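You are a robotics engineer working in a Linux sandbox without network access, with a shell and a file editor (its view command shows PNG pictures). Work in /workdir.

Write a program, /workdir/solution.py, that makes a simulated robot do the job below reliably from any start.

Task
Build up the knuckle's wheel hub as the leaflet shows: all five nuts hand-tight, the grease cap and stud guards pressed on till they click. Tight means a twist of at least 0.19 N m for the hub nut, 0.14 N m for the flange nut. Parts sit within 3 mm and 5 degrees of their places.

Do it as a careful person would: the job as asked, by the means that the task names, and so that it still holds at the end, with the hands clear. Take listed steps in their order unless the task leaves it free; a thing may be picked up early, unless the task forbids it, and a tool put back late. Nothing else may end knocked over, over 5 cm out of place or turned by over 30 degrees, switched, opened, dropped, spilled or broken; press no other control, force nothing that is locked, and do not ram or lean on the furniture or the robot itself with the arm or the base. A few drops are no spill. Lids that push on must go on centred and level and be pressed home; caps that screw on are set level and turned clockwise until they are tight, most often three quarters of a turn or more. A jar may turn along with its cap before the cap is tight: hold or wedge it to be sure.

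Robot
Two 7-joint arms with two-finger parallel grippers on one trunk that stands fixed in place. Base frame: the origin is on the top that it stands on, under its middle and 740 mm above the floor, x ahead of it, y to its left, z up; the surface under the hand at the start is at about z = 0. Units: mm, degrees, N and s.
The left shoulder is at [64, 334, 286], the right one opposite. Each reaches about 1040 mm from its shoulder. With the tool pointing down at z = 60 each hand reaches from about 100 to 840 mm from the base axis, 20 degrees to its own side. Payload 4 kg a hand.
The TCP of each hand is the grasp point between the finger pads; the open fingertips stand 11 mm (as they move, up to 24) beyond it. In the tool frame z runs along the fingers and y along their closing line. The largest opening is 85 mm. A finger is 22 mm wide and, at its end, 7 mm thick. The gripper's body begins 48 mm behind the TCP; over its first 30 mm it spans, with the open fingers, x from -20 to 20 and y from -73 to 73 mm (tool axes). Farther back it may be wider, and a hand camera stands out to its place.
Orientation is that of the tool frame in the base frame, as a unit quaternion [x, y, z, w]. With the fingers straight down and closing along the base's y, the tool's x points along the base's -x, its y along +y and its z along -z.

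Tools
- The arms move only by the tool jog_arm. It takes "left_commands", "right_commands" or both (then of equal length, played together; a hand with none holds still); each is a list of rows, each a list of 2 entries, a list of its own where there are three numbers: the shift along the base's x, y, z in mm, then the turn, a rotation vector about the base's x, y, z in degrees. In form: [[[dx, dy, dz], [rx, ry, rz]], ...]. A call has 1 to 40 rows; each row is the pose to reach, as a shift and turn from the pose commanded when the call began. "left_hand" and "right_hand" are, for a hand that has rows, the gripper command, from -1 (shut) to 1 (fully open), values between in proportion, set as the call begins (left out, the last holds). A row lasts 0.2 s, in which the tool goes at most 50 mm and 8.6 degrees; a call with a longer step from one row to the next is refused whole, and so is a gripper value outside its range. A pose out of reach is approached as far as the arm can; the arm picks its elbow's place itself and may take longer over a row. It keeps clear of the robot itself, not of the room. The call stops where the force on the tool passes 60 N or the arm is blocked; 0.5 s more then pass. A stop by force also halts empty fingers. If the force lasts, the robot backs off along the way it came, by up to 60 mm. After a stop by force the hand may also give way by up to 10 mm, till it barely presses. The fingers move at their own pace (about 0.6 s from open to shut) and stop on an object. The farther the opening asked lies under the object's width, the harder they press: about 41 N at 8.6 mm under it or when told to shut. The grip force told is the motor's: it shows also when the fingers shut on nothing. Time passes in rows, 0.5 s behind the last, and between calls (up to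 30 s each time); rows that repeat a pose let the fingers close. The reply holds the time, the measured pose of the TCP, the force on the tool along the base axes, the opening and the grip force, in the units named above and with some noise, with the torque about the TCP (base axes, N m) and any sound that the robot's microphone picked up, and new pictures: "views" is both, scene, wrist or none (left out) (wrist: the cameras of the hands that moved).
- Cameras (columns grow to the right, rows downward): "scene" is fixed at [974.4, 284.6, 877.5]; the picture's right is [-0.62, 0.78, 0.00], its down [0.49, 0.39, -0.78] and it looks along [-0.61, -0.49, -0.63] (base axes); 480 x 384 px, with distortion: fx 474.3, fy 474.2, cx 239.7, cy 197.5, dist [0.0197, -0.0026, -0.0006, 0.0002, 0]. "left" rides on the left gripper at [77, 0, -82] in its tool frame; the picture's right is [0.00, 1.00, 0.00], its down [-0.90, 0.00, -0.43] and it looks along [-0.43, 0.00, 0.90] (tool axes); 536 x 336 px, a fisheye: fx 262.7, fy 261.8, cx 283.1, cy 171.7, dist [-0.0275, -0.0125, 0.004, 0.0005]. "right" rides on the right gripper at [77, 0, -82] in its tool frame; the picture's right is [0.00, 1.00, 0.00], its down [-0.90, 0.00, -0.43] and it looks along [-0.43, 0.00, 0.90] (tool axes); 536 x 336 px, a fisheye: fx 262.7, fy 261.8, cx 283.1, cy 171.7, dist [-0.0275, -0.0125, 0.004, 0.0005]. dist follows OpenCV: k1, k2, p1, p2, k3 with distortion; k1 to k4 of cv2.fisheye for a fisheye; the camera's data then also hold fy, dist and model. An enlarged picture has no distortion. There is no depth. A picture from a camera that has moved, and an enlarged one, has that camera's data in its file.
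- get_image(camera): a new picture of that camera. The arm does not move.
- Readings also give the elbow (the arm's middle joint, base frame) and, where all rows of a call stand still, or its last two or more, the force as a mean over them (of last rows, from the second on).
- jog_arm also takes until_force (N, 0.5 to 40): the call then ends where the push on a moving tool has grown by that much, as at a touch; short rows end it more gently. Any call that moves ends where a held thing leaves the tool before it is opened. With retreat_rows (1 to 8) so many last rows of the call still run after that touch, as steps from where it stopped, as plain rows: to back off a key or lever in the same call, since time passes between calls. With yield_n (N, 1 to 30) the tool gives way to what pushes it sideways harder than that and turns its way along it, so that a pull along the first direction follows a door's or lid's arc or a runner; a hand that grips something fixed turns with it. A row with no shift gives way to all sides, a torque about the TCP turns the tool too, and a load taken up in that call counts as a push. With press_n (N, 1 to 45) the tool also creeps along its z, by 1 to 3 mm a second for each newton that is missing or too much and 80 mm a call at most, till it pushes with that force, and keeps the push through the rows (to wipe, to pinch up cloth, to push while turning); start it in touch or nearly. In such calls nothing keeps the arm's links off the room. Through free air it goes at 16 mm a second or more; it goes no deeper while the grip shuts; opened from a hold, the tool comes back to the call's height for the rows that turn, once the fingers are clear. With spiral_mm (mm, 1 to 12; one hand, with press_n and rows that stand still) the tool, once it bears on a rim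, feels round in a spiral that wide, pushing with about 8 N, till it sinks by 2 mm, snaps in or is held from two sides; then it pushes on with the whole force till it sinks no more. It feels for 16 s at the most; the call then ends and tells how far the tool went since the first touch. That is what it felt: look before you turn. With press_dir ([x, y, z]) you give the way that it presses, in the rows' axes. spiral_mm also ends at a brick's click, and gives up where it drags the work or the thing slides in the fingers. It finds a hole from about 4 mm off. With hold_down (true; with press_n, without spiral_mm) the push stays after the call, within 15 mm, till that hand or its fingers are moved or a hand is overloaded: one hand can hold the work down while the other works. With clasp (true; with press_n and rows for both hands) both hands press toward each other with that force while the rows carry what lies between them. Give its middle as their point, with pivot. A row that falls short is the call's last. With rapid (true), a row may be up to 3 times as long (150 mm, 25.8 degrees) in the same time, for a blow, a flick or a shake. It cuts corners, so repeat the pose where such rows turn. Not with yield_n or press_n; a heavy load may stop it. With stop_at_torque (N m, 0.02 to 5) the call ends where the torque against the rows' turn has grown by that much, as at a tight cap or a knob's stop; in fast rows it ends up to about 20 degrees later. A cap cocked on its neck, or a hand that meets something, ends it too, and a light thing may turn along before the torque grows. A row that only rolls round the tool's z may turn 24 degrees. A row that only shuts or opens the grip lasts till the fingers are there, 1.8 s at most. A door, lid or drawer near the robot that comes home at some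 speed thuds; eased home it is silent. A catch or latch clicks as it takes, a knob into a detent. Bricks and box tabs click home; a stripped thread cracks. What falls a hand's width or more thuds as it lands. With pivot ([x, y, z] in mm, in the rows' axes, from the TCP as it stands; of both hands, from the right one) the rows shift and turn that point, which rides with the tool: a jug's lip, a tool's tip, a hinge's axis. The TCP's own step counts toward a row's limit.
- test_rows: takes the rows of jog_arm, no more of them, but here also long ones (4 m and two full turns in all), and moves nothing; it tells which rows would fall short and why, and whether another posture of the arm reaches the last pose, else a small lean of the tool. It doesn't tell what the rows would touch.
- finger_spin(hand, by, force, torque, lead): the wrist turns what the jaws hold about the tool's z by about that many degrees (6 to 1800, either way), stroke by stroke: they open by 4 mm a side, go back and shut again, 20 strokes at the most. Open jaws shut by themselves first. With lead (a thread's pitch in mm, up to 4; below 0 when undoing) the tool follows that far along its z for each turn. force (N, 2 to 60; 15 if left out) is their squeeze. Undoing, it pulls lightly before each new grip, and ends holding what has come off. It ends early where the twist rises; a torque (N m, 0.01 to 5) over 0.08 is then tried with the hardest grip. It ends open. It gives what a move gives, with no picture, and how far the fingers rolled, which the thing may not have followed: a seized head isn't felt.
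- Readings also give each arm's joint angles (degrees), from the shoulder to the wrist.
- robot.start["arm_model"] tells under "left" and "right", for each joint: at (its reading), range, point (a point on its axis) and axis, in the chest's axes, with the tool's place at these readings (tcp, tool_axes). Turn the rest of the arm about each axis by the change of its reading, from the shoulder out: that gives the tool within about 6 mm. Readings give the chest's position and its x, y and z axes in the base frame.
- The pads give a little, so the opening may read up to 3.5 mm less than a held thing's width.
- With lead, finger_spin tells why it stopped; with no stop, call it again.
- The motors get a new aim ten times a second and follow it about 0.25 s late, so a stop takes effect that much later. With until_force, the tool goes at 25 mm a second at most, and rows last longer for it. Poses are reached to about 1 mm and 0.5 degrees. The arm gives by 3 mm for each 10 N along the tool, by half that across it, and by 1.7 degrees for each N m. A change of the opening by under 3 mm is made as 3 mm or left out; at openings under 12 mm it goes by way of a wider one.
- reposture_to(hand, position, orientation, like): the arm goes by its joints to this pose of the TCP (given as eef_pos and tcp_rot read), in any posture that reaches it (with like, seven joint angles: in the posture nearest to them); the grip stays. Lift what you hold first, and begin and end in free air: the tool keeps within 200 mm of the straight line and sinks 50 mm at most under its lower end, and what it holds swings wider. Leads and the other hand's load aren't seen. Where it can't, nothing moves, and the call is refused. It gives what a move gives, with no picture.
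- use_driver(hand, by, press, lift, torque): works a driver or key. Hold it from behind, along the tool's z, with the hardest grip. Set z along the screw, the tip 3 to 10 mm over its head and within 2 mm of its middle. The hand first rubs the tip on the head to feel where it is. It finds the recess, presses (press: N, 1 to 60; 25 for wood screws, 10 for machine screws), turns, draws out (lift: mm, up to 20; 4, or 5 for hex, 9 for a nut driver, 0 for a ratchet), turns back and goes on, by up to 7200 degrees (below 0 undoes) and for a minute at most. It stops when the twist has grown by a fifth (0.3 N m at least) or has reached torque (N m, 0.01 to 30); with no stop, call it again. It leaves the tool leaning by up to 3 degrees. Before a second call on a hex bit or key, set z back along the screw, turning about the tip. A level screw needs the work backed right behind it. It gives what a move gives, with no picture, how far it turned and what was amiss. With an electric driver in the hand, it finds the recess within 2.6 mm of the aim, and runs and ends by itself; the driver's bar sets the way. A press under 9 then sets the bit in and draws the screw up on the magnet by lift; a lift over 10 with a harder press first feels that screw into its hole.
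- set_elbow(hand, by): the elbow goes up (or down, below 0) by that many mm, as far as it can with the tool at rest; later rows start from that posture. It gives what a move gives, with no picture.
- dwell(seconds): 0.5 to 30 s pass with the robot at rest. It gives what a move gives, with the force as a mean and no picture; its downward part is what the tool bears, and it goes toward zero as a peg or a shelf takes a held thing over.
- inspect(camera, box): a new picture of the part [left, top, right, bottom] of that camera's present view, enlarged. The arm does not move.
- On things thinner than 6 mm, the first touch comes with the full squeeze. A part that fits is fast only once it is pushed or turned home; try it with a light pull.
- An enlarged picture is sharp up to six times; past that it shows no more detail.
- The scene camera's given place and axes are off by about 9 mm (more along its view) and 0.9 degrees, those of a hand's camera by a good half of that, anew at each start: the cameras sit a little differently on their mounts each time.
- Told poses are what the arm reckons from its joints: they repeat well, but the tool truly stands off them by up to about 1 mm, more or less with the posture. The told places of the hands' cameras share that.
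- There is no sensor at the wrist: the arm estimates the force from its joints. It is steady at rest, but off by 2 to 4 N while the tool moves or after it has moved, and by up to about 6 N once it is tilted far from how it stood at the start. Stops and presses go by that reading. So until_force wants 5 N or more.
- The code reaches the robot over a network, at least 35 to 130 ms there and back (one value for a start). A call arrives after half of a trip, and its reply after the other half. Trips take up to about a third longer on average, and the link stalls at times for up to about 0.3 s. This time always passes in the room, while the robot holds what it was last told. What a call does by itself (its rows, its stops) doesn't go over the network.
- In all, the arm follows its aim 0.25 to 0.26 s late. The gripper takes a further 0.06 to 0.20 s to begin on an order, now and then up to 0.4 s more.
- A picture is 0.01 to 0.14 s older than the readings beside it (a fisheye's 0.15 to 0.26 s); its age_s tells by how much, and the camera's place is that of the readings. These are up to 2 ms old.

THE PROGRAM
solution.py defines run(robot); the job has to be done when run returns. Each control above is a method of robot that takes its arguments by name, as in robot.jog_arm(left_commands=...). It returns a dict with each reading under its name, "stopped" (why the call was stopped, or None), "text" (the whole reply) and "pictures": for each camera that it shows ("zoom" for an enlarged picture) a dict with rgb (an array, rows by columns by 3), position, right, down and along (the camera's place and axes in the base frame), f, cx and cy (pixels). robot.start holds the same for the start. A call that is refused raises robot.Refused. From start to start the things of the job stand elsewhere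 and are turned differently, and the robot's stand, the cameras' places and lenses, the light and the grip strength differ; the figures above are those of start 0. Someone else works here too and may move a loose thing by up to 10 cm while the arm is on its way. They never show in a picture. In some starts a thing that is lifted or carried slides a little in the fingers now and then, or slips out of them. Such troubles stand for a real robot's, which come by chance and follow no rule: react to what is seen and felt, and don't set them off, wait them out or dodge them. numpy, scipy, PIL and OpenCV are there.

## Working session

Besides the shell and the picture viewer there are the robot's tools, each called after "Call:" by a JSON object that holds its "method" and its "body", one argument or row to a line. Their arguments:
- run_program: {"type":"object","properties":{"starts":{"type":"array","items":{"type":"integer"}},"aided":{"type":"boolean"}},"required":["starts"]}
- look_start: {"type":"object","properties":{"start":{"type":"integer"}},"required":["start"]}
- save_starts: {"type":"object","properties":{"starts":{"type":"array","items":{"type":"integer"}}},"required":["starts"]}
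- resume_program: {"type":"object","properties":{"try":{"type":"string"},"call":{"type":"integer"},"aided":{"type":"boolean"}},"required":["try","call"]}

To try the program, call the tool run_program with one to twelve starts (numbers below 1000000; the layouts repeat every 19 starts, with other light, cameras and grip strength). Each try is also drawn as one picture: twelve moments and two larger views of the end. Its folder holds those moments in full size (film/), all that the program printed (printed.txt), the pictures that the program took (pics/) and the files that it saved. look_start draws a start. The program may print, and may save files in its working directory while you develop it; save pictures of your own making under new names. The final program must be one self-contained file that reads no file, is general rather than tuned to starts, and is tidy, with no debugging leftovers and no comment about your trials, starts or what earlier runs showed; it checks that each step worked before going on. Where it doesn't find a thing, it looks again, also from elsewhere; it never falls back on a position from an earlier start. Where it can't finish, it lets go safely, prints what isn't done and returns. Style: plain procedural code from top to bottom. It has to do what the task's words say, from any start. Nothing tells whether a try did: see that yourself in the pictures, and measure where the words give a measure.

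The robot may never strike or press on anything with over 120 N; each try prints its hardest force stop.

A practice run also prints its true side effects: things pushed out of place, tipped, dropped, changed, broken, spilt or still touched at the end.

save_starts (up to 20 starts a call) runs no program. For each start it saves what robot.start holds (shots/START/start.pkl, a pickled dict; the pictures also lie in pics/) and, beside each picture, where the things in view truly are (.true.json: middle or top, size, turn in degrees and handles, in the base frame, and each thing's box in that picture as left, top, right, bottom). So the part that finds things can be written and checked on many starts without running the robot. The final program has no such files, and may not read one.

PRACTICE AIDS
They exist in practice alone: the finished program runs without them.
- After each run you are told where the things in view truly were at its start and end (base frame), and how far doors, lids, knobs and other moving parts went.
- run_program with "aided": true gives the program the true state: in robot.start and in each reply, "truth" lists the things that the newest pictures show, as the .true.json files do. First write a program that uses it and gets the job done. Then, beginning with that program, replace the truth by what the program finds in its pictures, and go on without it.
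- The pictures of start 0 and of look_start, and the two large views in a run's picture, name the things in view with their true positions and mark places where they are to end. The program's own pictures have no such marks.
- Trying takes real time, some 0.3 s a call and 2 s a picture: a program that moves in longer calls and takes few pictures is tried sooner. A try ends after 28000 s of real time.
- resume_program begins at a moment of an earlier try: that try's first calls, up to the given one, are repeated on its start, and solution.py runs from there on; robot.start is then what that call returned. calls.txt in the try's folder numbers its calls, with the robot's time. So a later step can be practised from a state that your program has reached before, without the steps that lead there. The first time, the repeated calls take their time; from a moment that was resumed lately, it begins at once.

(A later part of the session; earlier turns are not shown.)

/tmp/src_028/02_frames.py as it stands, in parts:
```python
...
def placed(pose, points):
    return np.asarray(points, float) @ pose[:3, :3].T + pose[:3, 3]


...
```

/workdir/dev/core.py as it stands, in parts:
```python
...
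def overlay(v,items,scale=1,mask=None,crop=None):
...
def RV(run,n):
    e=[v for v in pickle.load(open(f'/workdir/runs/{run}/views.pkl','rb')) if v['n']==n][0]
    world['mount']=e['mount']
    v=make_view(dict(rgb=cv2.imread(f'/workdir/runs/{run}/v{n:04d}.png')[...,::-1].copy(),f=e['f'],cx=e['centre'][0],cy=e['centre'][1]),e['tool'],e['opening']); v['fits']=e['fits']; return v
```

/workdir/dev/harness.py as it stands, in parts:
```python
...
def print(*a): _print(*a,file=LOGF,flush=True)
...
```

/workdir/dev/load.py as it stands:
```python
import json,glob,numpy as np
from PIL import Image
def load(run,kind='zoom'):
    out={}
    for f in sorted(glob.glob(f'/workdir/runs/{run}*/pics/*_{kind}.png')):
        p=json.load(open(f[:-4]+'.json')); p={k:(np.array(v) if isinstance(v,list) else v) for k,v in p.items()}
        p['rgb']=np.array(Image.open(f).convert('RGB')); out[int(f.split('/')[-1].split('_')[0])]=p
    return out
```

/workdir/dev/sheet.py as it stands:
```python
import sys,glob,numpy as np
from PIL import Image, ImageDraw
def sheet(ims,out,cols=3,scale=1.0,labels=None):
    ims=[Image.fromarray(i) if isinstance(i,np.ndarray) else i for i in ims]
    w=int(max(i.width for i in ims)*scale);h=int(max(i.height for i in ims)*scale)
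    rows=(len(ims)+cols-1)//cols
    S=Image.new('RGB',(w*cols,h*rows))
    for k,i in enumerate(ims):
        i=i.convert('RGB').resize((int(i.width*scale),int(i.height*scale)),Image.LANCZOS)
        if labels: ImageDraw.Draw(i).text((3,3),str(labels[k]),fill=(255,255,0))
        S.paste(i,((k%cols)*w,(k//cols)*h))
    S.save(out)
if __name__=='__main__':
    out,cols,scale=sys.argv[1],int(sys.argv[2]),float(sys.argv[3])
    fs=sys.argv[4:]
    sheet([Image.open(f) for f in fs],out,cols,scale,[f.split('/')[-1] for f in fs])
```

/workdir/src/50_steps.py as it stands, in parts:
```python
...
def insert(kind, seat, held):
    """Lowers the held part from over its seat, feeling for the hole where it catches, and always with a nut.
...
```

```bash
cd /workdir; for r in runs/0{1,2}*; do f=$r/trace.txt; [ -f $f ] || continue; python3 - $f <<'PY'
import sys,re
L=open(sys.argv[1]).read().split('\n'); step=None
for i,l in enumerate(L):
    if l.startswith('=== step'): step=l
    if l.startswith('Going on') and 'left the tool' in l:
        print(sys.argv[1].split('/')[1], l[:70].replace('Going on after trouble with the ',''), '|', [x for x in L[i-4:i] if 'jog' in x][-1:][0][:90] if [x for x in L[i-4:i] if 'jog' in x] else '')
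PY
done | cut -c1-190
```

```text
020_start24 bush: stopped in row 3 (right hand): t | 65 jog_ar 3  t125 [ 468.8 -143.    76.1] F [0.3 1.  0.4] op 0.0 22 q3 2 stopped in row 3 (
020_start30 sensor: stopped in row 3 (right hand): | 392 jog_ar 3  t756 [ 263.8 -191.2  282. ] F [-1.2  0.7  0.4] op 0.0 25 q3 -5 stopped in ro
021_start21 seal: stopped in row 9 (right hand): t | 303 jog_ar 25  t1211 [ 372.  -507.1  153.9] F [-0.6  0.2 -0.8] op 2.2 0 q3 -8 heard: thud 
021_start21 hub nut: stopped in row 1 (right hand) | 449 jog_ar 21  t1493 [50.5 84.7 57.7] F [-1.3  1.1 -1.9] op 0.0 19 q3 -11 stopped in row 1
021_start21 hub nut: stopped in row 21 (right hand | 463 jog_ar 26  t1521 [ 255.9 -116.3  314.9] F [-1.7  0.7 -1.7] op 0.0 18 q3 7 heard: thud 
021_start21 guard: stopped in row 13 (right hand): | 593 jog_ar 20  t1923 [271.8 -34.2 260.8] F [-0.7  0.  -1.5] op 0.0 18 q3 6 heard: thud | s
021_start30 bush: stopped in row 3 (right hand): t | 65 jog_ar 3  t121 [383.1   8.5  76.3] F [-2.6  1.   1. ] op 0.0 25 q3 3 stopped in row 3 (
021_start30 flange nut: stopped in row 6 (right ha | 308 jog_ar 30  t943 [350.4 142.9 113.1] F [0.6 0.9 1.7] op 0.0 23 q3 0 stopped in row 6 (r
021_start30 hub: stopped in row 4 (right hand): th | 408 jog_ar 23  t1459 [285.8 -90.4  78.5] F [-1.4  1.5 -0.9] op 57.2 0 q3 0 stopped in row 
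021_start31 flange nut: stopped in row 9 (right ha | 277 jog_ar 35  t936 [ 174.1 -102.5  166.5] F [1.2 0.2 1.1] op 0.0 32 q3 -3 heard: thud | s
021_start31 hub: stopped in row 3 (right hand): th | 509 jog_ar 3  t1812 [ 323.  -613.1   91.4] F [0.7 0.7 0.4] op 0.0 35 q3 -8 stopped in row 
021_start31 hub: stopped in row 3 (right hand): th | 578 jog_ar 3  t1982 [ 353.2 -580.6   87.7] F [ 1.3  0.4 -2.5] op 22.0 3 q3 -13 stopped in 
021_start31 hub: stopped in row 21 (right hand): t | 623 jog_ar 21  t2104 [ 384.6 -610.2  105.3] F [ 0.2 -0.4  1.6] op 35.6 1 q3 -10 stopped in
022_start47 washer: stopped in row 11 (right hand) | 390 jog_ar 23  t1464 [258.7 -86.7 214.3] F [-0.4 -1.3  0.4] op 0.0 21 q3 6 heard: thud | s
022_start50 bush: stopped in row 3 (right hand): t | 84 jog_ar 3  t165 [ 354.5 -133.5   77.4] F [-1.5 -1.4 -1.3] op 0.0 27 q3 -10 stopped in ro
022_start50 bush: stopped in row 3 (right hand): t | 132 jog_ar 3  t281 [427.3 230.3  56.5] F [-1.2 -0.8  0.2] op 0.0 28 q3 -8 stopped in row 3
025_start0 bush: stopped in row 7 (right hand): t | 111 jog_ar 7  t201 [220.2 -65.4  92.9] F [-1.4  0.4  0.1] op 0.0 31 q3 -28 stopped in row 
025_start19 bush: stopped in row 15 (right hand):  | 132 jog_ar 26  t251 [374.5 -93.8 200.5] F [1.5 1.2 0.4] op 0.0 30 q3 7 heard: thud | stopp
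026_start59 hub: stopped in row 23 (right hand): t | 350 jog_ar 24  t1328 [ 295.2 -183.2  392.6] F [-3.   1.1 -1.2] op 8.1 3 q3 9 stopped in ro
026_start63 flange nut: stopped in row 6 (right ha | 298 jog_ar 10  t1123 [ 173.7 -146.   127.9] F [0.2 0.4 0.7] op 0.0 18 q3 -9 stopped in row
026_start65 bush: stopped in row 8 (right hand): t | 139 jog_ar 18  t253 [ 364.3 -471.6  187.3] F [-0.1 -0.2 -0.7] op 0.0 24 q3 -7 heard: thud 
026_start69 hub: stopped in row 10 (right hand): t | 404 jog_ar 10  t1494 [ 314.9 -308.5  385.6] F [0.1 0.  1.4] op 0.0 17 q3 44 stopped in row
026_start73 bush: stopped in row 7 (right hand): t | 99 jog_ar 10  t192 [132.7 -84.8 149.6] F [ 0.2  0.4 -1. ] op 0.0 28 q3 -15 stopped in row 
026_start73 hub: stopped in row 9 (right hand): th | 432 jog_ar 12  t1555 [332.6  31.9 202.9] F [ 0.2 -0.1  0.2] op 0.0 25 q3 3 heard: thud | s
026_start73 hub: stopped in row 6 (right hand): th | 456 jog_ar 13  t1600 [ 322.  -162.8  326.2] F [-0.9 -1.   0. ] op 0.0 28 q3 14 stopped in 
026_start73 hub: stopped in row 3 (right hand): th | 524 jog_ar 3  t1746 [408.9 160.3 108.6] F [-0.9 -1.3 -0.6] op 14.4 3 q3 -2 stopped in row 
026_start74 bush: stopped in row 8 (left hand): th | 122 jog_ar L12  t256 [136.9 -74.8 149.3] F [0.2 1.1 1.2] op 0.0 33 q3 -8 stopped in row 8 
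026_start74 flange nut: stopped in row 9 (right ha | 271 jog_ar 9  t587 [ 369.3 -211.6  300.3] F [-0.8  0.   0.3] op 0.0 29 q3 1 heard: thud | 
026_start75 shield: stopped in row 7 (right hand): | 161 jog_ar 7  t319 [ 280.1 -632.6  143.4] F [-0.6 -1.4 -0.7] op 0.0 29 q3 -6 stopped in ro
026_start75 bearing: stopped in row 3 (right hand) | 209 jog_ar 3  t410 [ 412.6 -615.2   82.8] F [-0.9 -0.4 -0.7] op 31.9 2 q3 1 stopped in row
026_start75 bearing: stopped in row 1 (right hand) | 211 jog_ar 17  t412 [ 412.5 -615.1   82.6] F [-0.8 -0.3 -0.9] op 0.0 21 q3 1 stopped in ro
026_start76 hub nut: stopped in row 8 (right hand) | 455 jog_ar 13  t1629 [ 133.7 -153.7  157. ] F [-3.1  0.4 -1.6] op 0.0 20 q3 -4 stopped in 
028_start78 flange nut: stopped in row 6 (right ha | 286 jog_ar 22  t1035 [435.   12.3 127.5] F [-1.   2.2 -0.8] op 0.0 28 q3 -2 stopped in row
028_start84 bearing: stopped in row 3 (right hand) | 163 jog_ar 3  t296 [ 434.  -414.7   82.6] F [-1.2 -0.1 -0.2] op 26.5 3 q3 -2 stopped in ro
028_start84 bearing: stopped in row 1 (right hand) | 164 jog_ar 14  t297 [ 433.9 -414.7   82.6] F [-1.2  0.  -0.2] op 0.0 32 q3 -2 stopped in r
028_start84 guard: stopped in row 6 (left hand): t | 533 jog_ar L15  t1904 [  89.7 -106.9  122.2] F [ 0.  -0.1  0.3] op 0.0 29 q3 -9 stopped in
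028_start85 shield: stopped in row 1 (right hand): | 154 jog_ar 6  t281 [ 225.1 -444.7  226.1] F [ 0.  -1.2  0. ] op 0.0 21 q3 -1 heard: thud |
028_start88 flange nut: stopped in row 14 (right h | 284 jog_ar 24  t920 [ 451.2 -292.4  264. ] F [-0.6 -0.6  0.9] op 0.0 27 q3 -12 heard: thud
028_start94 flange nut: stopped in row 7 (right ha | 320 jog_ar 8  t1174 [ 402.3 -337.5  319.5] F [ 0.4 -0.8 -0.3] op 0.0 28 q3 -4 heard: thud 
028_start94 flange nut: stopped in row 15 (right h | 355 jog_ar 15  t1246 [ 410.2 -639.9   57.1] F [ 0.1 -0.8  1.3] op 0.0 28 q3 19 stopped in 
```

```bash
cd /workdir; cat dev/harness.py; cat /tmp/replay.py; cat dev/pics.py; cat /tmp/sub.py; ls dev
```

```text
# ================= dev harness
import pickle,base64,time,traceback,zlib
np.set_printoptions(precision=1,suppress=True,linewidth=200)
LOGF=open('trace.txt','w'); N=[0]; T0=time.time()
_print=print
def print(*a): _print(*a,file=LOGF,flush=True)
def say(*a): _print(*a); print(*a)
_act=act
CAP=4800
class Late(Exception): pass
def act(control,**a):
    if time.time()-T0>CAP: raise Late('wall time is up')
    try: r=_act(control,**a)
    except Exception as e:
        print('REFUSED',control,e); N[0]+=1; raise
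    N[0]+=1
    if control not in('inspect','get_image'):
        h=a.get('hand') or ('left' if 'left_commands' in a else 'right')
        extra={k:(np.round(v,2).tolist() if not isinstance(v,str) else v) for k,v in a.items() if not k.endswith('commands') and k not in('hand','like','position','orientation')}
        txt=' | '.join(l for l in r['text'].split('\n') if not l.startswith(('left','right','chest','clock','stops so far','truth')) and l)
        txt=txt.replace('; the commanded pose is now the measured one','')
        print(N[0],control[:6],('L' if h=='left' else '')+str(len(a.get(h+'_commands',[]))),extra or '','t%.0f'%r['clock'],np.array(r[h+'_eef_pos']),'F',np.array(r[h+'_force']),'op',r[h+'_opening'],round(r[h+'_gripper_force']),'q3',round(r[h+'_joint angles'][2]),txt[:260])
    return r
VIEWS=[]
_look=look
def look(points=None,box=None):
    v=_look(points,box); v['n']=N[0]
    cv2.imwrite(f'v{N[0]:04d}.png',v['rgb'][...,::-1]); VIEWS.append(dict(n=N[0],f=v['f'],centre=v['centre'],tool=v['tool'],opening=v['opening'],mount=world['mount'].copy(),fits=[]))
    print(N[0],'look')
    for t in readings.get('truth',[]):
        if t['name'].endswith(world.get('kind','#')) and (t['centre'][2]>100 or t['tilt']>5) and not any(np.linalg.norm(placed(f['pose'],SHAPES[f['kind']]['middle'])-t['centre'])<4 for f in fitted): print('   TRUTH',t['name'],t['centre'],t['yaw'],t['tilt'],t['foot_top_z'])
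    return v
def pp(P): return f"{P[:3,3]} yaw {heading(P[:3,0]):.1f} axis {np.degrees(P[:2,2])}"
_in_hand=in_hand
def in_hand(kind,held):
    world['agreement']=-1
    try: h=_in_hand(kind,held)
    except RuntimeError: print('   INHAND failed q',world['agreement']); raise
    pass; VIEWS[-1]['fits'].append((kind,tool()@held,tool()@h))
    d=np.linalg.inv(world['knuckle'])@tool()@h
    print('   INHAND',kind,'shift',h[:3,3]-held[:3,3],'turn',Rot.from_matrix(h[:3,:3]@held[:3,:3].T).as_rotvec(degrees=True),'rel',pp(d),'q %.2f'%world['agreement'])
    return h
_on_seat=on_seat
def on_seat(kind,seat):
    p=_on_seat(kind,seat)
    if p is not None: VIEWS[-1]['fits'].append((kind,seat,p))
    print('   ONSEAT',kind,None if p is None else (pp(np.linalg.inv(world['knuckle'])@p),np.array(standing(seat,p))),'q %.2f'%world['agreement'])
    return p
_pick=pick
def pick(thing,seat,way):
    h=np.linalg.inv(way[0])@thing['pose']
    print('   PICK',thing['kind'],pp(thing['pose']),'tilt %.0f slant %.0f askew %.0f'%(angle_between(thing['pose'][:3,2],Z),angle_between(way[0][:3,2],-Z),angle_between(h[:3,2],-Z)))
    return _pick(thing,seat,way)
_take=take_stock
def take_stock(v):
    before={id(t):(t['kind'],t['pose']) for t in things}; keep=list(things); _take(v)
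    for t in keep:
        if not any(t is o for o in things): print('   GONE',t['kind'],t['pose'][:3,3])
    for t in things:
        if id(t) not in before or before[id(t)][0]!=t['kind'] or angle_between(before[id(t)][1][:3,2],t['pose'][:3,2])>20: print('   NEW',t['kind'],t['pose'][:3,3],'tilt %.0f s %.2f'%(angle_between(t['pose'][:3,2],Z),t['score']))
    VIEWS[-1]['fits']+=[(t['kind'],t['pose'],t['pose']) for t in things]
def checkpoint(step):
    state=dict(world={k:v for k,v in world.items() if k!='robot'},things=things,fitted=fitted,step=step,n=N[0])
    pickle.dump(state,open(f'cp{step:02d}.pkl','wb')); pickle.dump(VIEWS,open('views.pkl','wb'))
    print(f'=== step {step} call {N[0]} wall {time.time()-T0:.0f}',STEPS[step][0] if step<len(STEPS) else '')
def run(robot):
    world.update(robot=robot,held=None,way=[]); readings.update(robot.start); first=0
    try:
        if RESUME:
            s=pickle.loads(zlib.decompress(base64.b64decode(RESUME))); world.update(s['world']); things[:]=s['things']; fitted[:]=s['fitted']; first=s['step']; N[0]=s['n']
        if RESUME: fitted.extend(dict(kind=k,pose=world['knuckle']@q) for k,q in STEPS[len(fitted):first])
        else: prepare(robot)
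        for step in range(first,LAST):
            checkpoint(step); kind,seat=STEPS[step]; world['kind']=kind
            if step not in SKIP: install(kind,seat_of(kind,seat))
            else: fitted.append(dict(kind=kind,pose=world['knuckle']@seat))
        checkpoint(LAST); say('finished at',readings['clock'],'wall',round(time.time()-T0))
    except Exception:
        print(traceback.format_exc()); say(traceback.format_exc()[-150:]); say('failed in step',world.get('kind'),readings['clock'])
    pickle.dump(VIEWS,open('views.pkl','wb')); checkpoint(99); globals()['CAP']=1e9; let_go()
# replays the survey views of runs with the present finder and compares with what the run found
exec(open('/tmp/g.py').read())
for run in sys.argv[1:]:
    load_cp(run,0); old=list(things); things.clear(); t0=time.time()
    ns=[v['n'] for v in pickle.load(open(f'/workdir/runs/{run}/views.pkl','rb'))]
    n0=pickle.load(open(f'/workdir/runs/{run}/cp00.pkl','rb'))['n']
    for n in [n for n in ns if n<=n0][-11:]: take_stock(RV(run,n))
    msg=[]
    for o in old:
        c=placed(o['pose'],SHAPES[o['kind']]['middle']); m=sorted([(np.linalg.norm(placed(t['pose'],SHAPES[t['kind']]['middle'])-c),i) for i,t in enumerate(things) if t['kind']==o['kind']])
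        if not m or m[0][0]>10: msg.append(f"MISS {o['kind']} {c.round()}"); continue
        t=things.pop(m[0][1])
        if m[0][0]>1.5 or angle_between(t['pose'][:3,2],o['pose'][:3,2])>4: msg.append(f"DIFF {o['kind']} {c.round()} d{m[0][0]:.1f} tilt {angle_between(o['pose'][:3,2],Z):.0f}->{angle_between(t['pose'][:3,2],Z):.0f} s{o['score']:.2f}->{t['score']:.2f}")
    msg+=[f"EXTRA {t['kind']} {t['pose'][:3,3].round()} tilt {angle_between(t['pose'][:3,2],Z):.0f} s{t['score']:.2f}" for t in things]
    print(run,'%.0fs'%(time.time()-t0),' | '.join(msg),flush=True)
exec(open('/workdir/dev/core.py').read())
run=sys.argv[1]; ims=[]; ns=list(map(int,sys.argv[2:]))
for n in ns:
    v=RV(run,n); ims.append(overlay(v,[(dict(SHAPES[k],sunk=-1),b) for k,a,b in v['fits']],1))
sheet(ims,'/tmp/s.png',min(3,len(ims)),.75 if len(ims)>2 else 1,ns)
def sub(p,pairs):
    p='/workdir/'+p
    s=open(p).read()
    for a,b in pairs:
        assert s.count(a)>=1,(p,a)
        s=s.replace(a,b)
    open(p,'w').write(s)
def between(p,a,b,new):
    p='/workdir/'+p
    s=open(p).read(); i=s.index(a); j=s.index(b,i) if b else len(s)
    open(p,'w').write(s[:i]+new+s[j:])
base0.py
build.py
cal0.py
core.py
ev.sh
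harness.py
load.py
meas.py
mech_common.py
pics.py
plot.py
rings.py
sheet.py
show.sh
t1.py
t2.py
t3.py
tr.sh
x1.npy
```

```bash
cd /workdir; cat dev/core.py; for s in 97 98 99 100 101 102 104 105 108 109 112 133; do echo "== $s"; grep -E "SKIPPED|LOST" -A0 runs/032_start$s/trace.txt | grep -v '^--' | cut -c1-120; ls runs/032_start$s/scene*.png | tr '\n' ' ' | sed 's/runs\/032_start[0-9]*\///g'; echo; done
```

```text
import glob,sys,pickle,time,json
sys.path.insert(0,'/workdir/dev')
exec(''.join(open(f).read() for f in sorted(glob.glob('/workdir/src/*.py'))))
from sheet import sheet
np.set_printoptions(precision=2,suppress=True,linewidth=170)
NOM=frame([77,0,-82],Rot.from_matrix(np.array([[0,1,0],[-.9033,0,-.429],[-.429,0,.9033]]).T).as_matrix())
def mount_from(x): return NOM@frame(x[:3],Rot.from_rotvec(x[3:6],degrees=True).as_matrix())
def mount_to(M):
    D=np.linalg.inv(NOM)@M; return np.r_[D[:3,3],Rot.from_matrix(D[:3,:3]).as_rotvec(degrees=True)]
world["mount"]=mount_from([0.87,5.43,-3.4,-0.53,0.72,-0.43])
def V(e):
    s=e['state'];h=e['hand']
    return make_view(e['pic'],frame(s[h+'_eef_pos'],Rot.from_quat(s[h+'_tcp_rot']).as_matrix()),s[h+'_opening'])
def L(run): return [e for e in pickle.load(open(glob.glob(f'/workdir/runs/{run}*/log.pkl')[0],'rb')) if e['box'] is not None]
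def overlay(v,items,scale=1,mask=None,crop=None):
    im=cv2.resize((255*(v['rgb']/255.)**.8).astype(np.uint8),None,fx=scale,fy=scale,interpolation=cv2.INTER_CUBIC)
    if mask is not None:
        m=cv2.resize(mask.astype(np.uint8),None,fx=scale,fy=scale,interpolation=cv2.INTER_NEAREST)
        im[cv2.morphologyEx(m,cv2.MORPH_GRADIENT,np.ones((2,2)))>0]=(0,160,255)
    U=[]
    for sh,P in items:
        sh=SHAPES[sh] if isinstance(sh,str) else sh
        p,t,_=visible_edges(v,sh,P,np.zeros_like(v['fingers']) if mask is None else mask)
        for u in project(v,placed(P,p)):
            q=np.round((u+.5)*scale-.5).astype(int); U.append(q); im[q[1]:q[1]+1+(scale>1),q[0]:q[0]+1+(scale>1)]=(255,0,0) if sh.get('colour') not in('red','bronze') else (0,255,0)
    if crop and U:
        U=np.array(U); c=(U.min(0)+U.max(0))//2; r=int((U.max(0)-U.min(0)).max()*.56)
        im=cv2.resize(cv2.getRectSubPix(im,(2*r,2*r),(float(c[0]),float(c[1]))),(crop,crop),interpolation=cv2.INTER_AREA)
    return im
def pr(P):
    return np.r_[P[:3,3],heading(P[:3,0]),angle_between(P[:3,2],Z)]
from load import load
def V6(p):
    R=Rot.from_matrix(np.array([p[k] for k in('right','down','along')]).T).as_matrix()
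    return make_view(p,frame(p['position'],R)@np.linalg.inv(NOM),85)
TR={'shield':[upright(255,-596.5,0,-2)],'bearing':[upright(405,-465,0,-82)],'seal':[upright(410,-659)],'hub':[upright(409,-74,0,98)],'washer':[upright(215,85,12)],
 'bush':[upright(485,-288),upright(80,-175)],'sensor':[upright(195,176)],'flange nut':[upright(158,-145,0,40),upright(244,10,0,-170),upright(294,-160,0,-123),upright(450,162,0,-13)],
 'hub nut':[upright(314,173,0,-91)],'cap':[upright(420,-288)],'guard':[upright(281,-61),upright(373,92)]}
def part_views():
    out={}
    vs=[V6(p) for p in load('006').values() if p['rgb'].shape[0]==536]+[V(e) for e in L('007') if e['pic']['rgb'].shape[0]==536]
    for v in vs:
        for k,Ps in TR.items():
            for P in Ps:
                u=project(v,placed(P,SHAPES[k]['hull']))
                if u.min()>-40 and u.max()<576 and np.ptp(u,axis=0).max()>150: out.setdefault(k,[]).append((v,P))
    return out
NAMES={'splash shield':'shield','bearing unit':'bearing','grease seal':'seal','wheel hub':'hub','hub washer':'washer','guide bush':'bush','speed sensor':'sensor','flange nut':'flange nut','hub nut':'hub nut','grease cap':'cap','stud guard':'guard'}
def true_parts(s):
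    out=[]
    for t in json.load(open(f'/workdir/shots/{s%19}/pics/000_scene.true.json'))['things']:
        k=NAMES[t['name']]; R=turn(Z,t['yaw'])
        out.append((k,frame(np.array(t['centre'])-R@SHAPES[k]['middle'],R),t['tilt']))
    return out
def survey_views(s,run='013',tags=('S',)):
    E=[e for e in pickle.load(open(f'/workdir/runs/{run}_start{s}/log.pkl','rb'))]
    world['mount']=E[0]['mount']; world['knuckle']=E[0]['K']
    return [V(e) for e in E if e['tag'] in tags]
def report(s,verbose=False):
    T=true_parts(s); used=set(); msg=[]; errs=[]
    for k,P,tilt in T:
        c=placed(P,SHAPES[k]['middle']); m=[(np.linalg.norm(placed(t['pose'],SHAPES[k]['middle'])-c),i) for i,t in enumerate(things) if t['kind']==k]
        if not m or min(m)[0]>12: msg.append(f'MISS {k} {c.round()}'); continue
        d,i=min(m); used.add(i); tl=angle_between(things[i]['pose'][:3,2],Z); errs.append(things[i]['score'])
        if abs(tl-tilt)>8 or (d>3 and k!='shield'): msg.append(f'OFF {k} {c.round()} d{d:.1f} tilt {tl:.0f}/{tilt} s{things[i]["score"]:.2f}')
    rest=[t for i,t in enumerate(things) if i not in used]
    msg.append('fix '+' '.join(f"{t['kind']}:{t['score']:.2f}" for t in rest if t['kind'] in FIXTURES))
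    g=[t for t in rest if t['kind']=='guard']
    msg.append('guards '+' '.join(f"{t['pose'][:2,3].round()}/{angle_between(t['pose'][:3,2],Z):.0f}" for t in g))
    for t in rest:
        if t['kind'] not in FIXTURES+('guard',): msg.append(f"EXTRA {t['kind']} {t['pose'][:3,3].round()} tilt {angle_between(t['pose'][:3,2],Z):.0f} s{t['score']:.2f}")
    print(s,'minscore %.2f'%min(errs),' | '.join(msg))
SEATS=[('bush',upright(90,64,205)),('bush',upright(90,-64,205)),
 ('sensor',frame([-41,87,237],turn(Z,114.5)@turn(Y,31))@upright(0,0,-19)),('shield',upright(0,0,229,90)),('bearing',upright(0,0,206,90))]+[('flange nut',upright(x,y,237)) for x,y in STUDS]+[('seal',upright(0,0,250)),('hub',upright(0,0,208)),('washer',upright(0,0,272)),('hub nut',upright(0,0,275)),('cap',upright(0,0,270))]+[('guard',upright(x,y,262)) for x,y in WHEEL_STUDS]
TILTED={0:('bush',None),2:('sensor',None),9:('hub',None),11:('hub',None),12:('hub',None)}
def load_layout(s):
    things.clear(); fitted.clear()
    if s in (0,1,2,6,8,9,11,12):
        try: things[:]=pickle.load(open(f'/tmp/things{s}.pkl','rb')); survey_views(s,tags=())
        except FileNotFoundError:
            learn_wood(survey_views(s,tags=('K0',))[0])
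            for v in survey_views(s): take_stock(v)
            pickle.dump(things,open(f'/tmp/things{s}.pkl','wb'))
        return
    dy=50 if s==17 else 0; world['knuckle']=upright(315,-300+dy)
    for k,P,t in true_parts(s):
        if k=='shield': P=shield_true(s)
        things.append(dict(kind=k,pose=P))
    for k,P in (('rack',upright(325,-35+dy)),('washer rest',upright(215,85+dy)),('hub holder',upright(215,-65+dy))): things.append(dict(kind=k,pose=P))
def shield_true(s):
    return [P for k,P,t in true_parts(s) if k=='shield'][0]
def RV(run,n):
    e=[v for v in pickle.load(open(f'/workdir/runs/{run}/views.pkl','rb')) if v['n']==n][0]
    world['mount']=e['mount']
    v=make_view(dict(rgb=cv2.imread(f'/workdir/runs/{run}/v{n:04d}.png')[...,::-1].copy(),f=e['f'],cx=e['centre'][0],cy=e['centre'][1]),e['tool'],e['opening']); v['fits']=e['fits']; return v
== 97
SKIPPED shield no shield is to be seen
   LOST? splash shield [190.0, -364.0, 37.0] 87.0 158
scene0283.png 
== 98
SKIPPED sensor there is no way to grasp the sensor
   LOST? speed sensor [215.0, -65.0, 14.0] 120.0 68
SKIPPED shield no shield is to be seen
   LOST? splash shield [243.0, -957.0, 3.0] 116.0 174
scene0381.png scene0633.png 
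== 99
SKIPPED flange nut there is no way to grasp the flange nut
   LOST? flange nut [301.0, -50.0, 9.0] 7.0 99
   LOST? flange nut [279.0, -257.0, 243.0] -65.0 0
   LOST? flange nut [279.0, -343.0, 243.0] 135.0 0
   LOST? flange nut [351.0, -257.0, 243.0] -171.0 0
SKIPPED seal no seal is to be seen
   LOST? grease seal [314.0, -368.0, 235.0] -148.0 180
SKIPPED washer there is no way to grasp the washer
   LOST? hub washer [314.0, 14.0, 28.0] -70.0 0
scene0602.png scene0746.png scene0853.png 
== 100
SKIPPED sensor no sensor is to be seen
   LOST? speed sensor [473.0, -32.0, -732.0] -142.0 90
SKIPPED bearing no bearing is to be seen
scene0317.png scene0476.png 
== 101
SKIPPED bush no bush is to be seen
   LOST? guide bush [405.0, -234.0, 220.0] 144.0 0
   LOST? guide bush [719.0, -297.0, -725.0] -127.0 180
SKIPPED shield no shield is to be seen
   LOST? splash shield [279.0, -334.0, 246.0] 79.0 17
scene0254.png scene0565.png 
== 102
SKIPPED bush there is no way to grasp the bush
   LOST? guide bush [405.0, -234.0, 220.0] 107.0 0
   LOST? guide bush [374.0, -167.0, 8.0] 33.0 78
SKIPPED sensor no sensor is to be seen
   LOST? speed sensor [273.0, -208.0, 242.0] -169.0 41
SKIPPED shield no shield is to be seen
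   LOST? splash shield [215.0, -574.0, 18.0] -156.0 164
scene0318.png scene0525.png scene0664.png 
== 104
SKIPPED bush no bush is to be seen
   LOST? guide bush [1684.0, 355.0, -731.0] 142.0 77
   LOST? guide bush [405.0, -234.0, 220.0] 164.0 0
SKIPPED bearing the bearing could not be fitted
scene0254.png scene1275.png 
== 105
SKIPPED bearing no bearing is to be seen
scene0411.png 
== 108
SKIPPED sensor there is no way to grasp the sensor
   LOST? speed sensor [348.0, -8.0, 8.0] 167.0 90
SKIPPED shield no shield is to be seen
   LOST? splash shield [140.0, -583.0, 8.0] -114.0 180
scene0216.png scene0357.png 
== 109
SKIPPED bearing no bearing is to be seen
scene0428.png 
== 112
SKIPPED bush there is no way to grasp the bush
   LOST? guide bush [405.0, -184.0, 220.0] 89.0 0
   LOST? guide bush [362.0, 39.0, 9.0] -111.0 77
SKIPPED flange nut no flange nut is to be seen
   LOST? flange nut [351.0, -207.0, 243.0] 168.0 0
   LOST? flange nut [279.0, -207.0, 243.0] 132.0 0
   LOST? flange nut [429.0, 44.0, 9.0] -100.0 99
   LOST? flange nut [3154.0, -276.0, -733.0] -36.0 0
SKIPPED flange nut no flange nut is to be seen
   LOST? flange nut [351.0, -207.0, 243.0] 168.0 0
   LOST? flange nut [279.0, -207.0, 243.0] 132.0 0
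   LOST? flange nut [350.0, -230.0, 244.0] -144.0 0
   LOST? flange nut [3154.0, -276.0, -733.0] -36.0 0
scene0173.png scene1015.png scene1198.png 
== 133
SKIPPED bush no bush is to be seen
   LOST? guide bush [405.0, -234.0, 220.0] 18.0 0
   LOST? guide bush [486.0, -371.0, -731.0] 148.0 77
SKIPPED sensor there is no way to grasp the sensor
   LOST? speed sensor [225.0, -262.0, 18.0] 178.0 90
SKIPPED flange nut there is no way to grasp the flange nut
   LOST? flange nut [351.0, -257.0, 243.0] 139.0 0
   LOST? flange nut [279.0, -343.0, 243.0] 136.0 0
   LOST? flange nut [279.0, -257.0, 243.0] 46.0 0
   LOST? flange nut [190.0, -164.0, 7.0] -143.0 180
SKIPPED guard there is no way to grasp the guard
   LOST? stud guard [1072.0, -235.0, -731.0] -115.0 90
   LOST? stud guard [281.0, -265.0, 278.0] -166.0 0
SKIPPED guard there is no way to grasp the guard
   LOST? stud guard [1072.0, -235.0, -731.0] -115.0 90
   LOST? stud guard [281.0, -265.0, 278.0] -166.0 0
scene0315.png scene0368.png scene0716.png scene1941.png scene1988.png 
```

```bash
cd /workdir; export OMP_NUM_THREADS=1 OPENBLAS_NUM_THREADS=1; cat > /tmp/a.py <<'E'
import cv2,sys
sys.path.insert(0,'/workdir/dev')
from sheet import sheet
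L=[(97,283),(98,633),(101,565),(102,664),(108,357),(100,476),(105,411),(104,1275),(102,525)]
ims=[cv2.imread(f'runs/032_start{s}/scene{n:04d}.png')[...,::-1] for s,n in L]
sheet(ims,'/tmp/s.png',3,1.15,[s for s,n in L])
E
python3 /tmp/a.py
```

```text
(no output)
```

View /tmp/s.png

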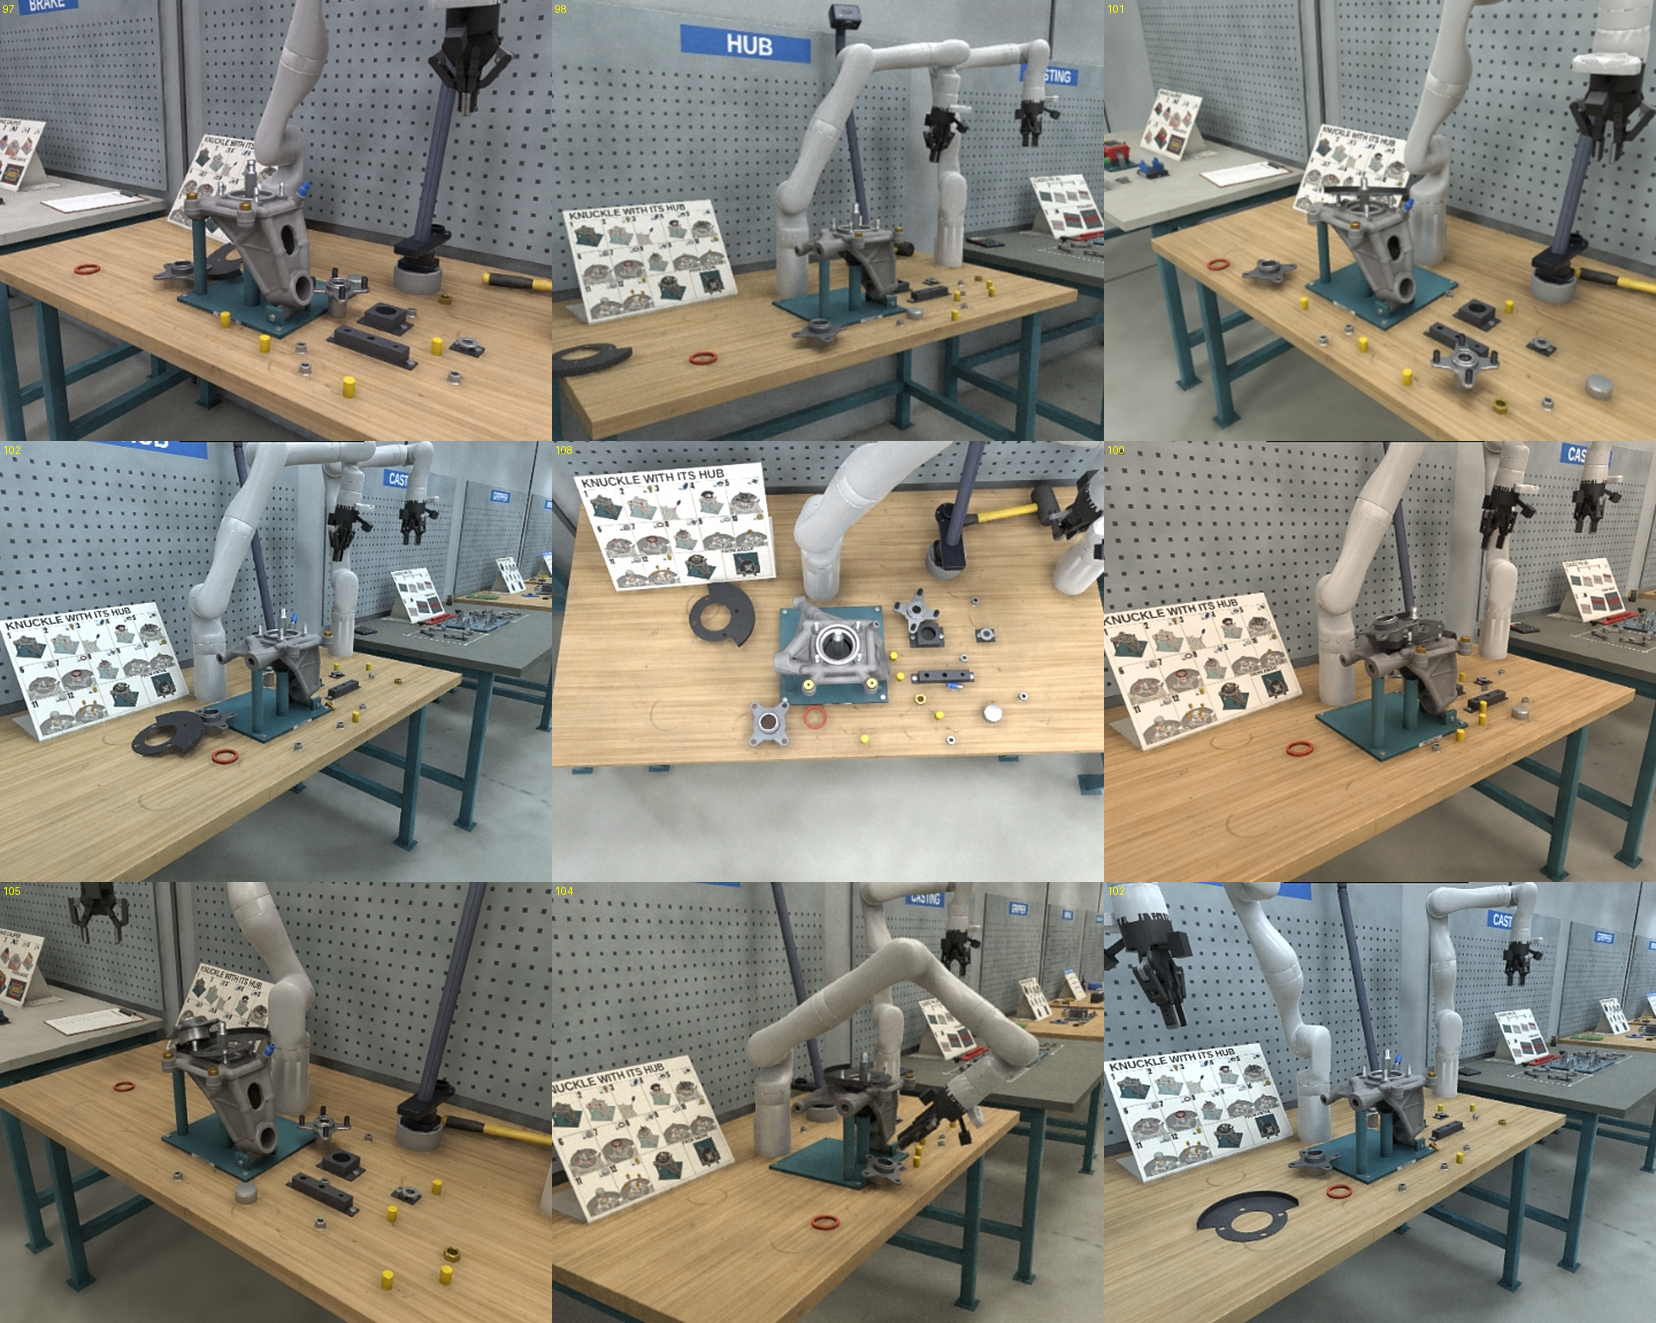

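```bash
cd /workdir; export OMP_NUM_THREADS=1 OPENBLAS_NUM_THREADS=1; for p in "98 sensor" "99 flange" "99 washer" "102 bush" "108 sensor" "112 bush" "133 sensor" "133 flange" "133 guard"; do set -- $p; f=runs/032_start$1/trace.txt; n=$(grep -n "SKIPPED $2.*no way" $f | head -1 | cut -d: -f1); echo "== $p line $n"; head -$n $f | grep -E "DROP|NEW|GONE|PICK|Going|=== step|jog_ar L" | tail -9 | cut -c1-130; head -$n $f | grep -E "^[0-9]+ look" | tail -1; done
```

```text
== 98 sensor line 528
   PICK shield [ 257.7 -569.2    3. ] yaw 13.5 axis [0.1 0. ] tilt 0 slant 10 askew 10
   PICK bush [ 323.7 -453.5    6.3] yaw -123.0 axis [-31. -47.] tilt 79 slant 34 askew 45
=== step 2 call 324 wall 751 sensor
   PICK sensor [468.1 -24.5   0.3] yaw -0.0 axis [ 0. -0.] tilt 0 slant 10 askew 10
   DROP sensor 12 17 [ 311.2 -154.3  244.3]
Going on after trouble with the sensor: the held thing left the tool
   NEW sensor [222.8 -48.2   7.8] tilt 78 s 1.41
Going on after trouble with the sensor: there is no way to grasp the sensor
   NEW sensor [221.6 -45.7  11.4] tilt 90 s 1.57
380 look
== 99 flange line 868
   PICK flange nut [ 430.8 -142.6    9.8] yaw 159.5 axis [56.7  1. ] tilt 98 slant 44 askew 55
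   PICK flange nut [410.1 165.4   6.7] yaw 0.2 axis [-0.4  0.3] tilt 1 slant 1 askew 0
   DROP flange nut 5 28 [390.5  82.2 110. ]
Going on after trouble with the flange nut: the held thing left the tool
   NEW flange nut [391.5  68.1  -0.3] tilt 0 s 1.82
   PICK flange nut [391.5  68.1  -0.3] yaw -8.6 axis [-0. -0.] tilt 0 slant 0 askew 0
=== step 8 call 577 wall 2235 flange nut
Going on after trouble with the flange nut: there is no way to grasp the flange nut
   NEW flange nut [300.  -45.5  10.3] tilt 89 s 1.34
600 look
== 99 washer line 1181
=== step 10 call 746 wall 2632 hub
   PICK hub [154.6 -77.2   1.2] yaw 82.9 axis [0. 0.] tilt 0 slant 5 askew 5
=== step 11 call 768 wall 2713 washer
   PICK washer [214.1  84.   11.6] yaw 0.0 axis [-0. -0.] tilt 0 slant 0 askew 0
   DROP washer 10 23 [257.3 -79.  206.6]
Going on after trouble with the washer: the held thing left the tool
   NEW washer [318.5  14.7   8.5] tilt 18 s 1.71
Going on after trouble with the washer: there is no way to grasp the washer
   NEW washer [303.5  14.5   5.9] tilt 21 s 1.83
852 look
== 102 bush line 437
   PICK bush [ 392.5 -170.     5.4] yaw 162.6 axis [-54.7  12. ] tilt 78 slant 42 askew 120
Going on after trouble with the bush: the bush is not in the fingers
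   NEW bush [ 391.2 -171.7    5.3] tilt 79 s 1.77
   PICK bush [ 387.5 -167.5    5.1] yaw 163.1 axis [-55.3   8.8] tilt 78 slant 57 askew 135
Going on after trouble with the bush: the bush is not in the fingers
   NEW bush [ 389.6 -169.6    5.3] tilt 78 s 1.75
   PICK bush [ 390.4 -169.8    5.3] yaw 163.8 axis [-55.1   9.5] tilt 77 slant 18 askew 90
Going on after trouble with the bush: the bush is not in the fingers
   NEW bush [ 389.7 -170.4    5.3] tilt 79 s 1.76
316 look
== 108 sensor line 316
   NEW bush [468.2 -48.1   5.1] tilt 79 s 1.70
   PICK bush [468.2 -48.1   5.1] yaw -100.5 axis [-11.2 -55. ] tilt 79 slant 36 askew 45
=== step 2 call 152 wall 358 sensor
   PICK sensor [ 393.8 -173.2    8.3] yaw 68.3 axis [ 7.5 56.8] tilt 89 slant 44 askew 45
   DROP sensor 9 18 [ 364.4 -132.4  166. ]
Going on after trouble with the sensor: the held thing left the tool
   NEW sensor [351.5   9.3   8. ] tilt 90 s 1.81
Going on after trouble with the sensor: there is no way to grasp the sensor
   NEW sensor [350.9   9.5   7.8] tilt 90 s 1.79
215 look
== 112 bush line 235
116 jog_ar L8  t242 [194.7   6.  109.3] F [-0.5  0.9 -0.6] op 19.6 26 q3 -2 
117 jog_ar L14  t245 [442.  189.7  72.8] F [-0.4  1.5  2.3] op 19.6 26 q3 10 
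118 jog_ar L8 {'until_force': 8} t247 [440.2 189.7  43.2] F [0.3 0.6 4.4] op 19.6 26 q3 11 
119 jog_ar L1 {'left_hand': -0.34} t249 [440.1 189.7  43.2] F [0.8 0.6 0.1] op 27.6 0 q3 11 
120 jog_ar L21  t254 [513.2 206.3 427.4] F [ 1.3  0.3 -1.8] op 27.6 0 q3 14 
   PICK bush [434.2 189.8   0.4] yaw 60.5 axis [ 0.1 -0.1] tilt 0 slant 0 askew 0
=== step 1 call 146 wall 403 bush
Going on after trouble with the bush: there is no way to grasp the bush
   NEW bush [365.9  54.5   4. ] tilt 74 s 1.76
171 look
== 133 sensor line 495
331 jog_ar L23 {'left_hand': -0.39} t698 [ 227.1 -251.8   75.9] F [1.9 1.4 4.9] op 25.8 0 q3 23 
332 jog_ar L3 {'until_force': 14} t700 [ 227.9 -251.7   56.2] F [-0.4  1.3  3.3] op 25.8 0 q3 25 
333 jog_ar L1 {'left_hand': -1.0} t701 [ 227.8 -251.5   56. ] F [-0.4  1.3  3.3] op 0.0 34 q3 25 
334 jog_ar L1 {'left_hand': -0.39} t702 [ 227.9 -251.5   56. ] F [-0.4  1.3  3.2] op 25.8 0 q3 25 
Going on after trouble with the sensor: the sensor is not in the fingers
336 jog_ar L24  t709 [226.4 -42.7 430.7] F [-0.5 -0.4  2.2] op 25.8 0 q3 -22 
   NEW sensor [ 226.  -244.3   17.4] tilt 90 s 1.69
Going on after trouble with the sensor: there is no way to grasp the sensor
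   NEW sensor [ 226.2 -247.1   15.8] tilt 88 s 1.64
366 look
== 133 flange line 966
   PICK flange nut [ 269.3 -148.6   -0.2] yaw 47.5 axis [0. 0.] tilt 0 slant 20 askew 20
   DROP flange nut 14 21 [ 275.5 -199.2  305.2]
Going on after trouble with the flange nut: the held thing left the tool
   NEW flange nut [ 191.1 -164.8   12.7] tilt 180 s 1.69
   PICK hub [144.3 -14.7   0.9] yaw -0.4 axis [-0.1 -0. ] tilt 0 slant 0 askew 0
   PICK flange nut [65.4 46.6 -0.2] yaw 4.3 axis [0. 0.] tilt 0 slant 35 askew 35
=== step 8 call 689 wall 2761 flange nut
Going on after trouble with the flange nut: there is no way to grasp the flange nut
   NEW flange nut [ 190.7 -164.3   12.5] tilt 180 s 1.55
714 look
== 133 guard line 2544
   NEW washer rest [  48.2 -466.7   -0. ] tilt 0 s 1.44
   NEW guard [ 313.  -166.9    9.3] tilt 92 s 1.72
   PICK guard [360.  138.7   1. ] yaw 0.2 axis [-0.  0.] tilt 0 slant 0 askew 0
=== step 16 call 1469 wall 5467 guard
   GONE washer rest [  48.2 -466.7   -0. ]
Going on after trouble with the guard: there is no way to grasp the guard
   NEW guard [ 312.  -166.8    7.7] tilt 89 s 1.61
   NEW washer rest [  46.7 -464.3    0. ] tilt 0 s 1.40
   NEW washer rest [  41.2 -507.7    0. ] tilt 0 s 1.31
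1940 look
```

```bash
cd /workdir; export OMP_NUM_THREADS=1 OPENBLAS_NUM_THREADS=1; cat >> /tmp/g.py <<'E'
def best_views(run,n,spot,k=1,lo=0):
    out=[]
    for e in pickle.load(open(f'/workdir/runs/{run}/views.pkl','rb')):
        if not lo<=e['n']<=n: continue
        P=e['tool']@e['mount']; l=placed(np.linalg.inv(P),np.array(spot,float)); u=e['centre']+e['f']*l[:2]/l[2]
        if l[2]>0 and u.min()>30 and u.max()<500: out.append((-e['f']/l[2],e['n'],u))
    return sorted(out,key=lambda o:o[0])[:k]
def crop_at(run,n,u,scale,mm=70,size=330,items=()):
    v=RV(run,n); im=overlay(v,items); r=int(scale*mm)
    return cv2.resize(cv2.getRectSubPix(im,(2*r,2*r),(float(u[0]),float(u[1]))),(size,size),interpolation=cv2.INTER_CUBIC)
CASES=[(98,'sensor',325,380,(215,-65,14)),(99,'flange nut',500,600,(301,-50,9)),(99,'washer',780,852,(314,14,28)),(102,'bush',200,316,(374,-167,8)),(108,'sensor',165,215,(348,-8,8)),(112,'bush',130,171,(362,39,9)),(133,'sensor',250,366,(225,-262,18)),(133,'flange nut',600,714,(190,-164,7)),(133,'guard',1440,1940,(299,-165,9))]
E
cat > /tmp/a.py <<'E'
exec(open('/tmp/g.py').read())
ims=[];lab=[]
for s,k,lo,n,spot in CASES:
    run=f'032_start{s}'
    for sc,m,u in best_views(run,n,spot,2,lo):
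        ims.append(crop_at(run,m,u,-sc,80,270)); lab.append(f'{s} {k} {m}')
sheet(ims,'/tmp/s.png',6,1,lab)
E
python3 /tmp/a.py
```

```text
(no output)
```

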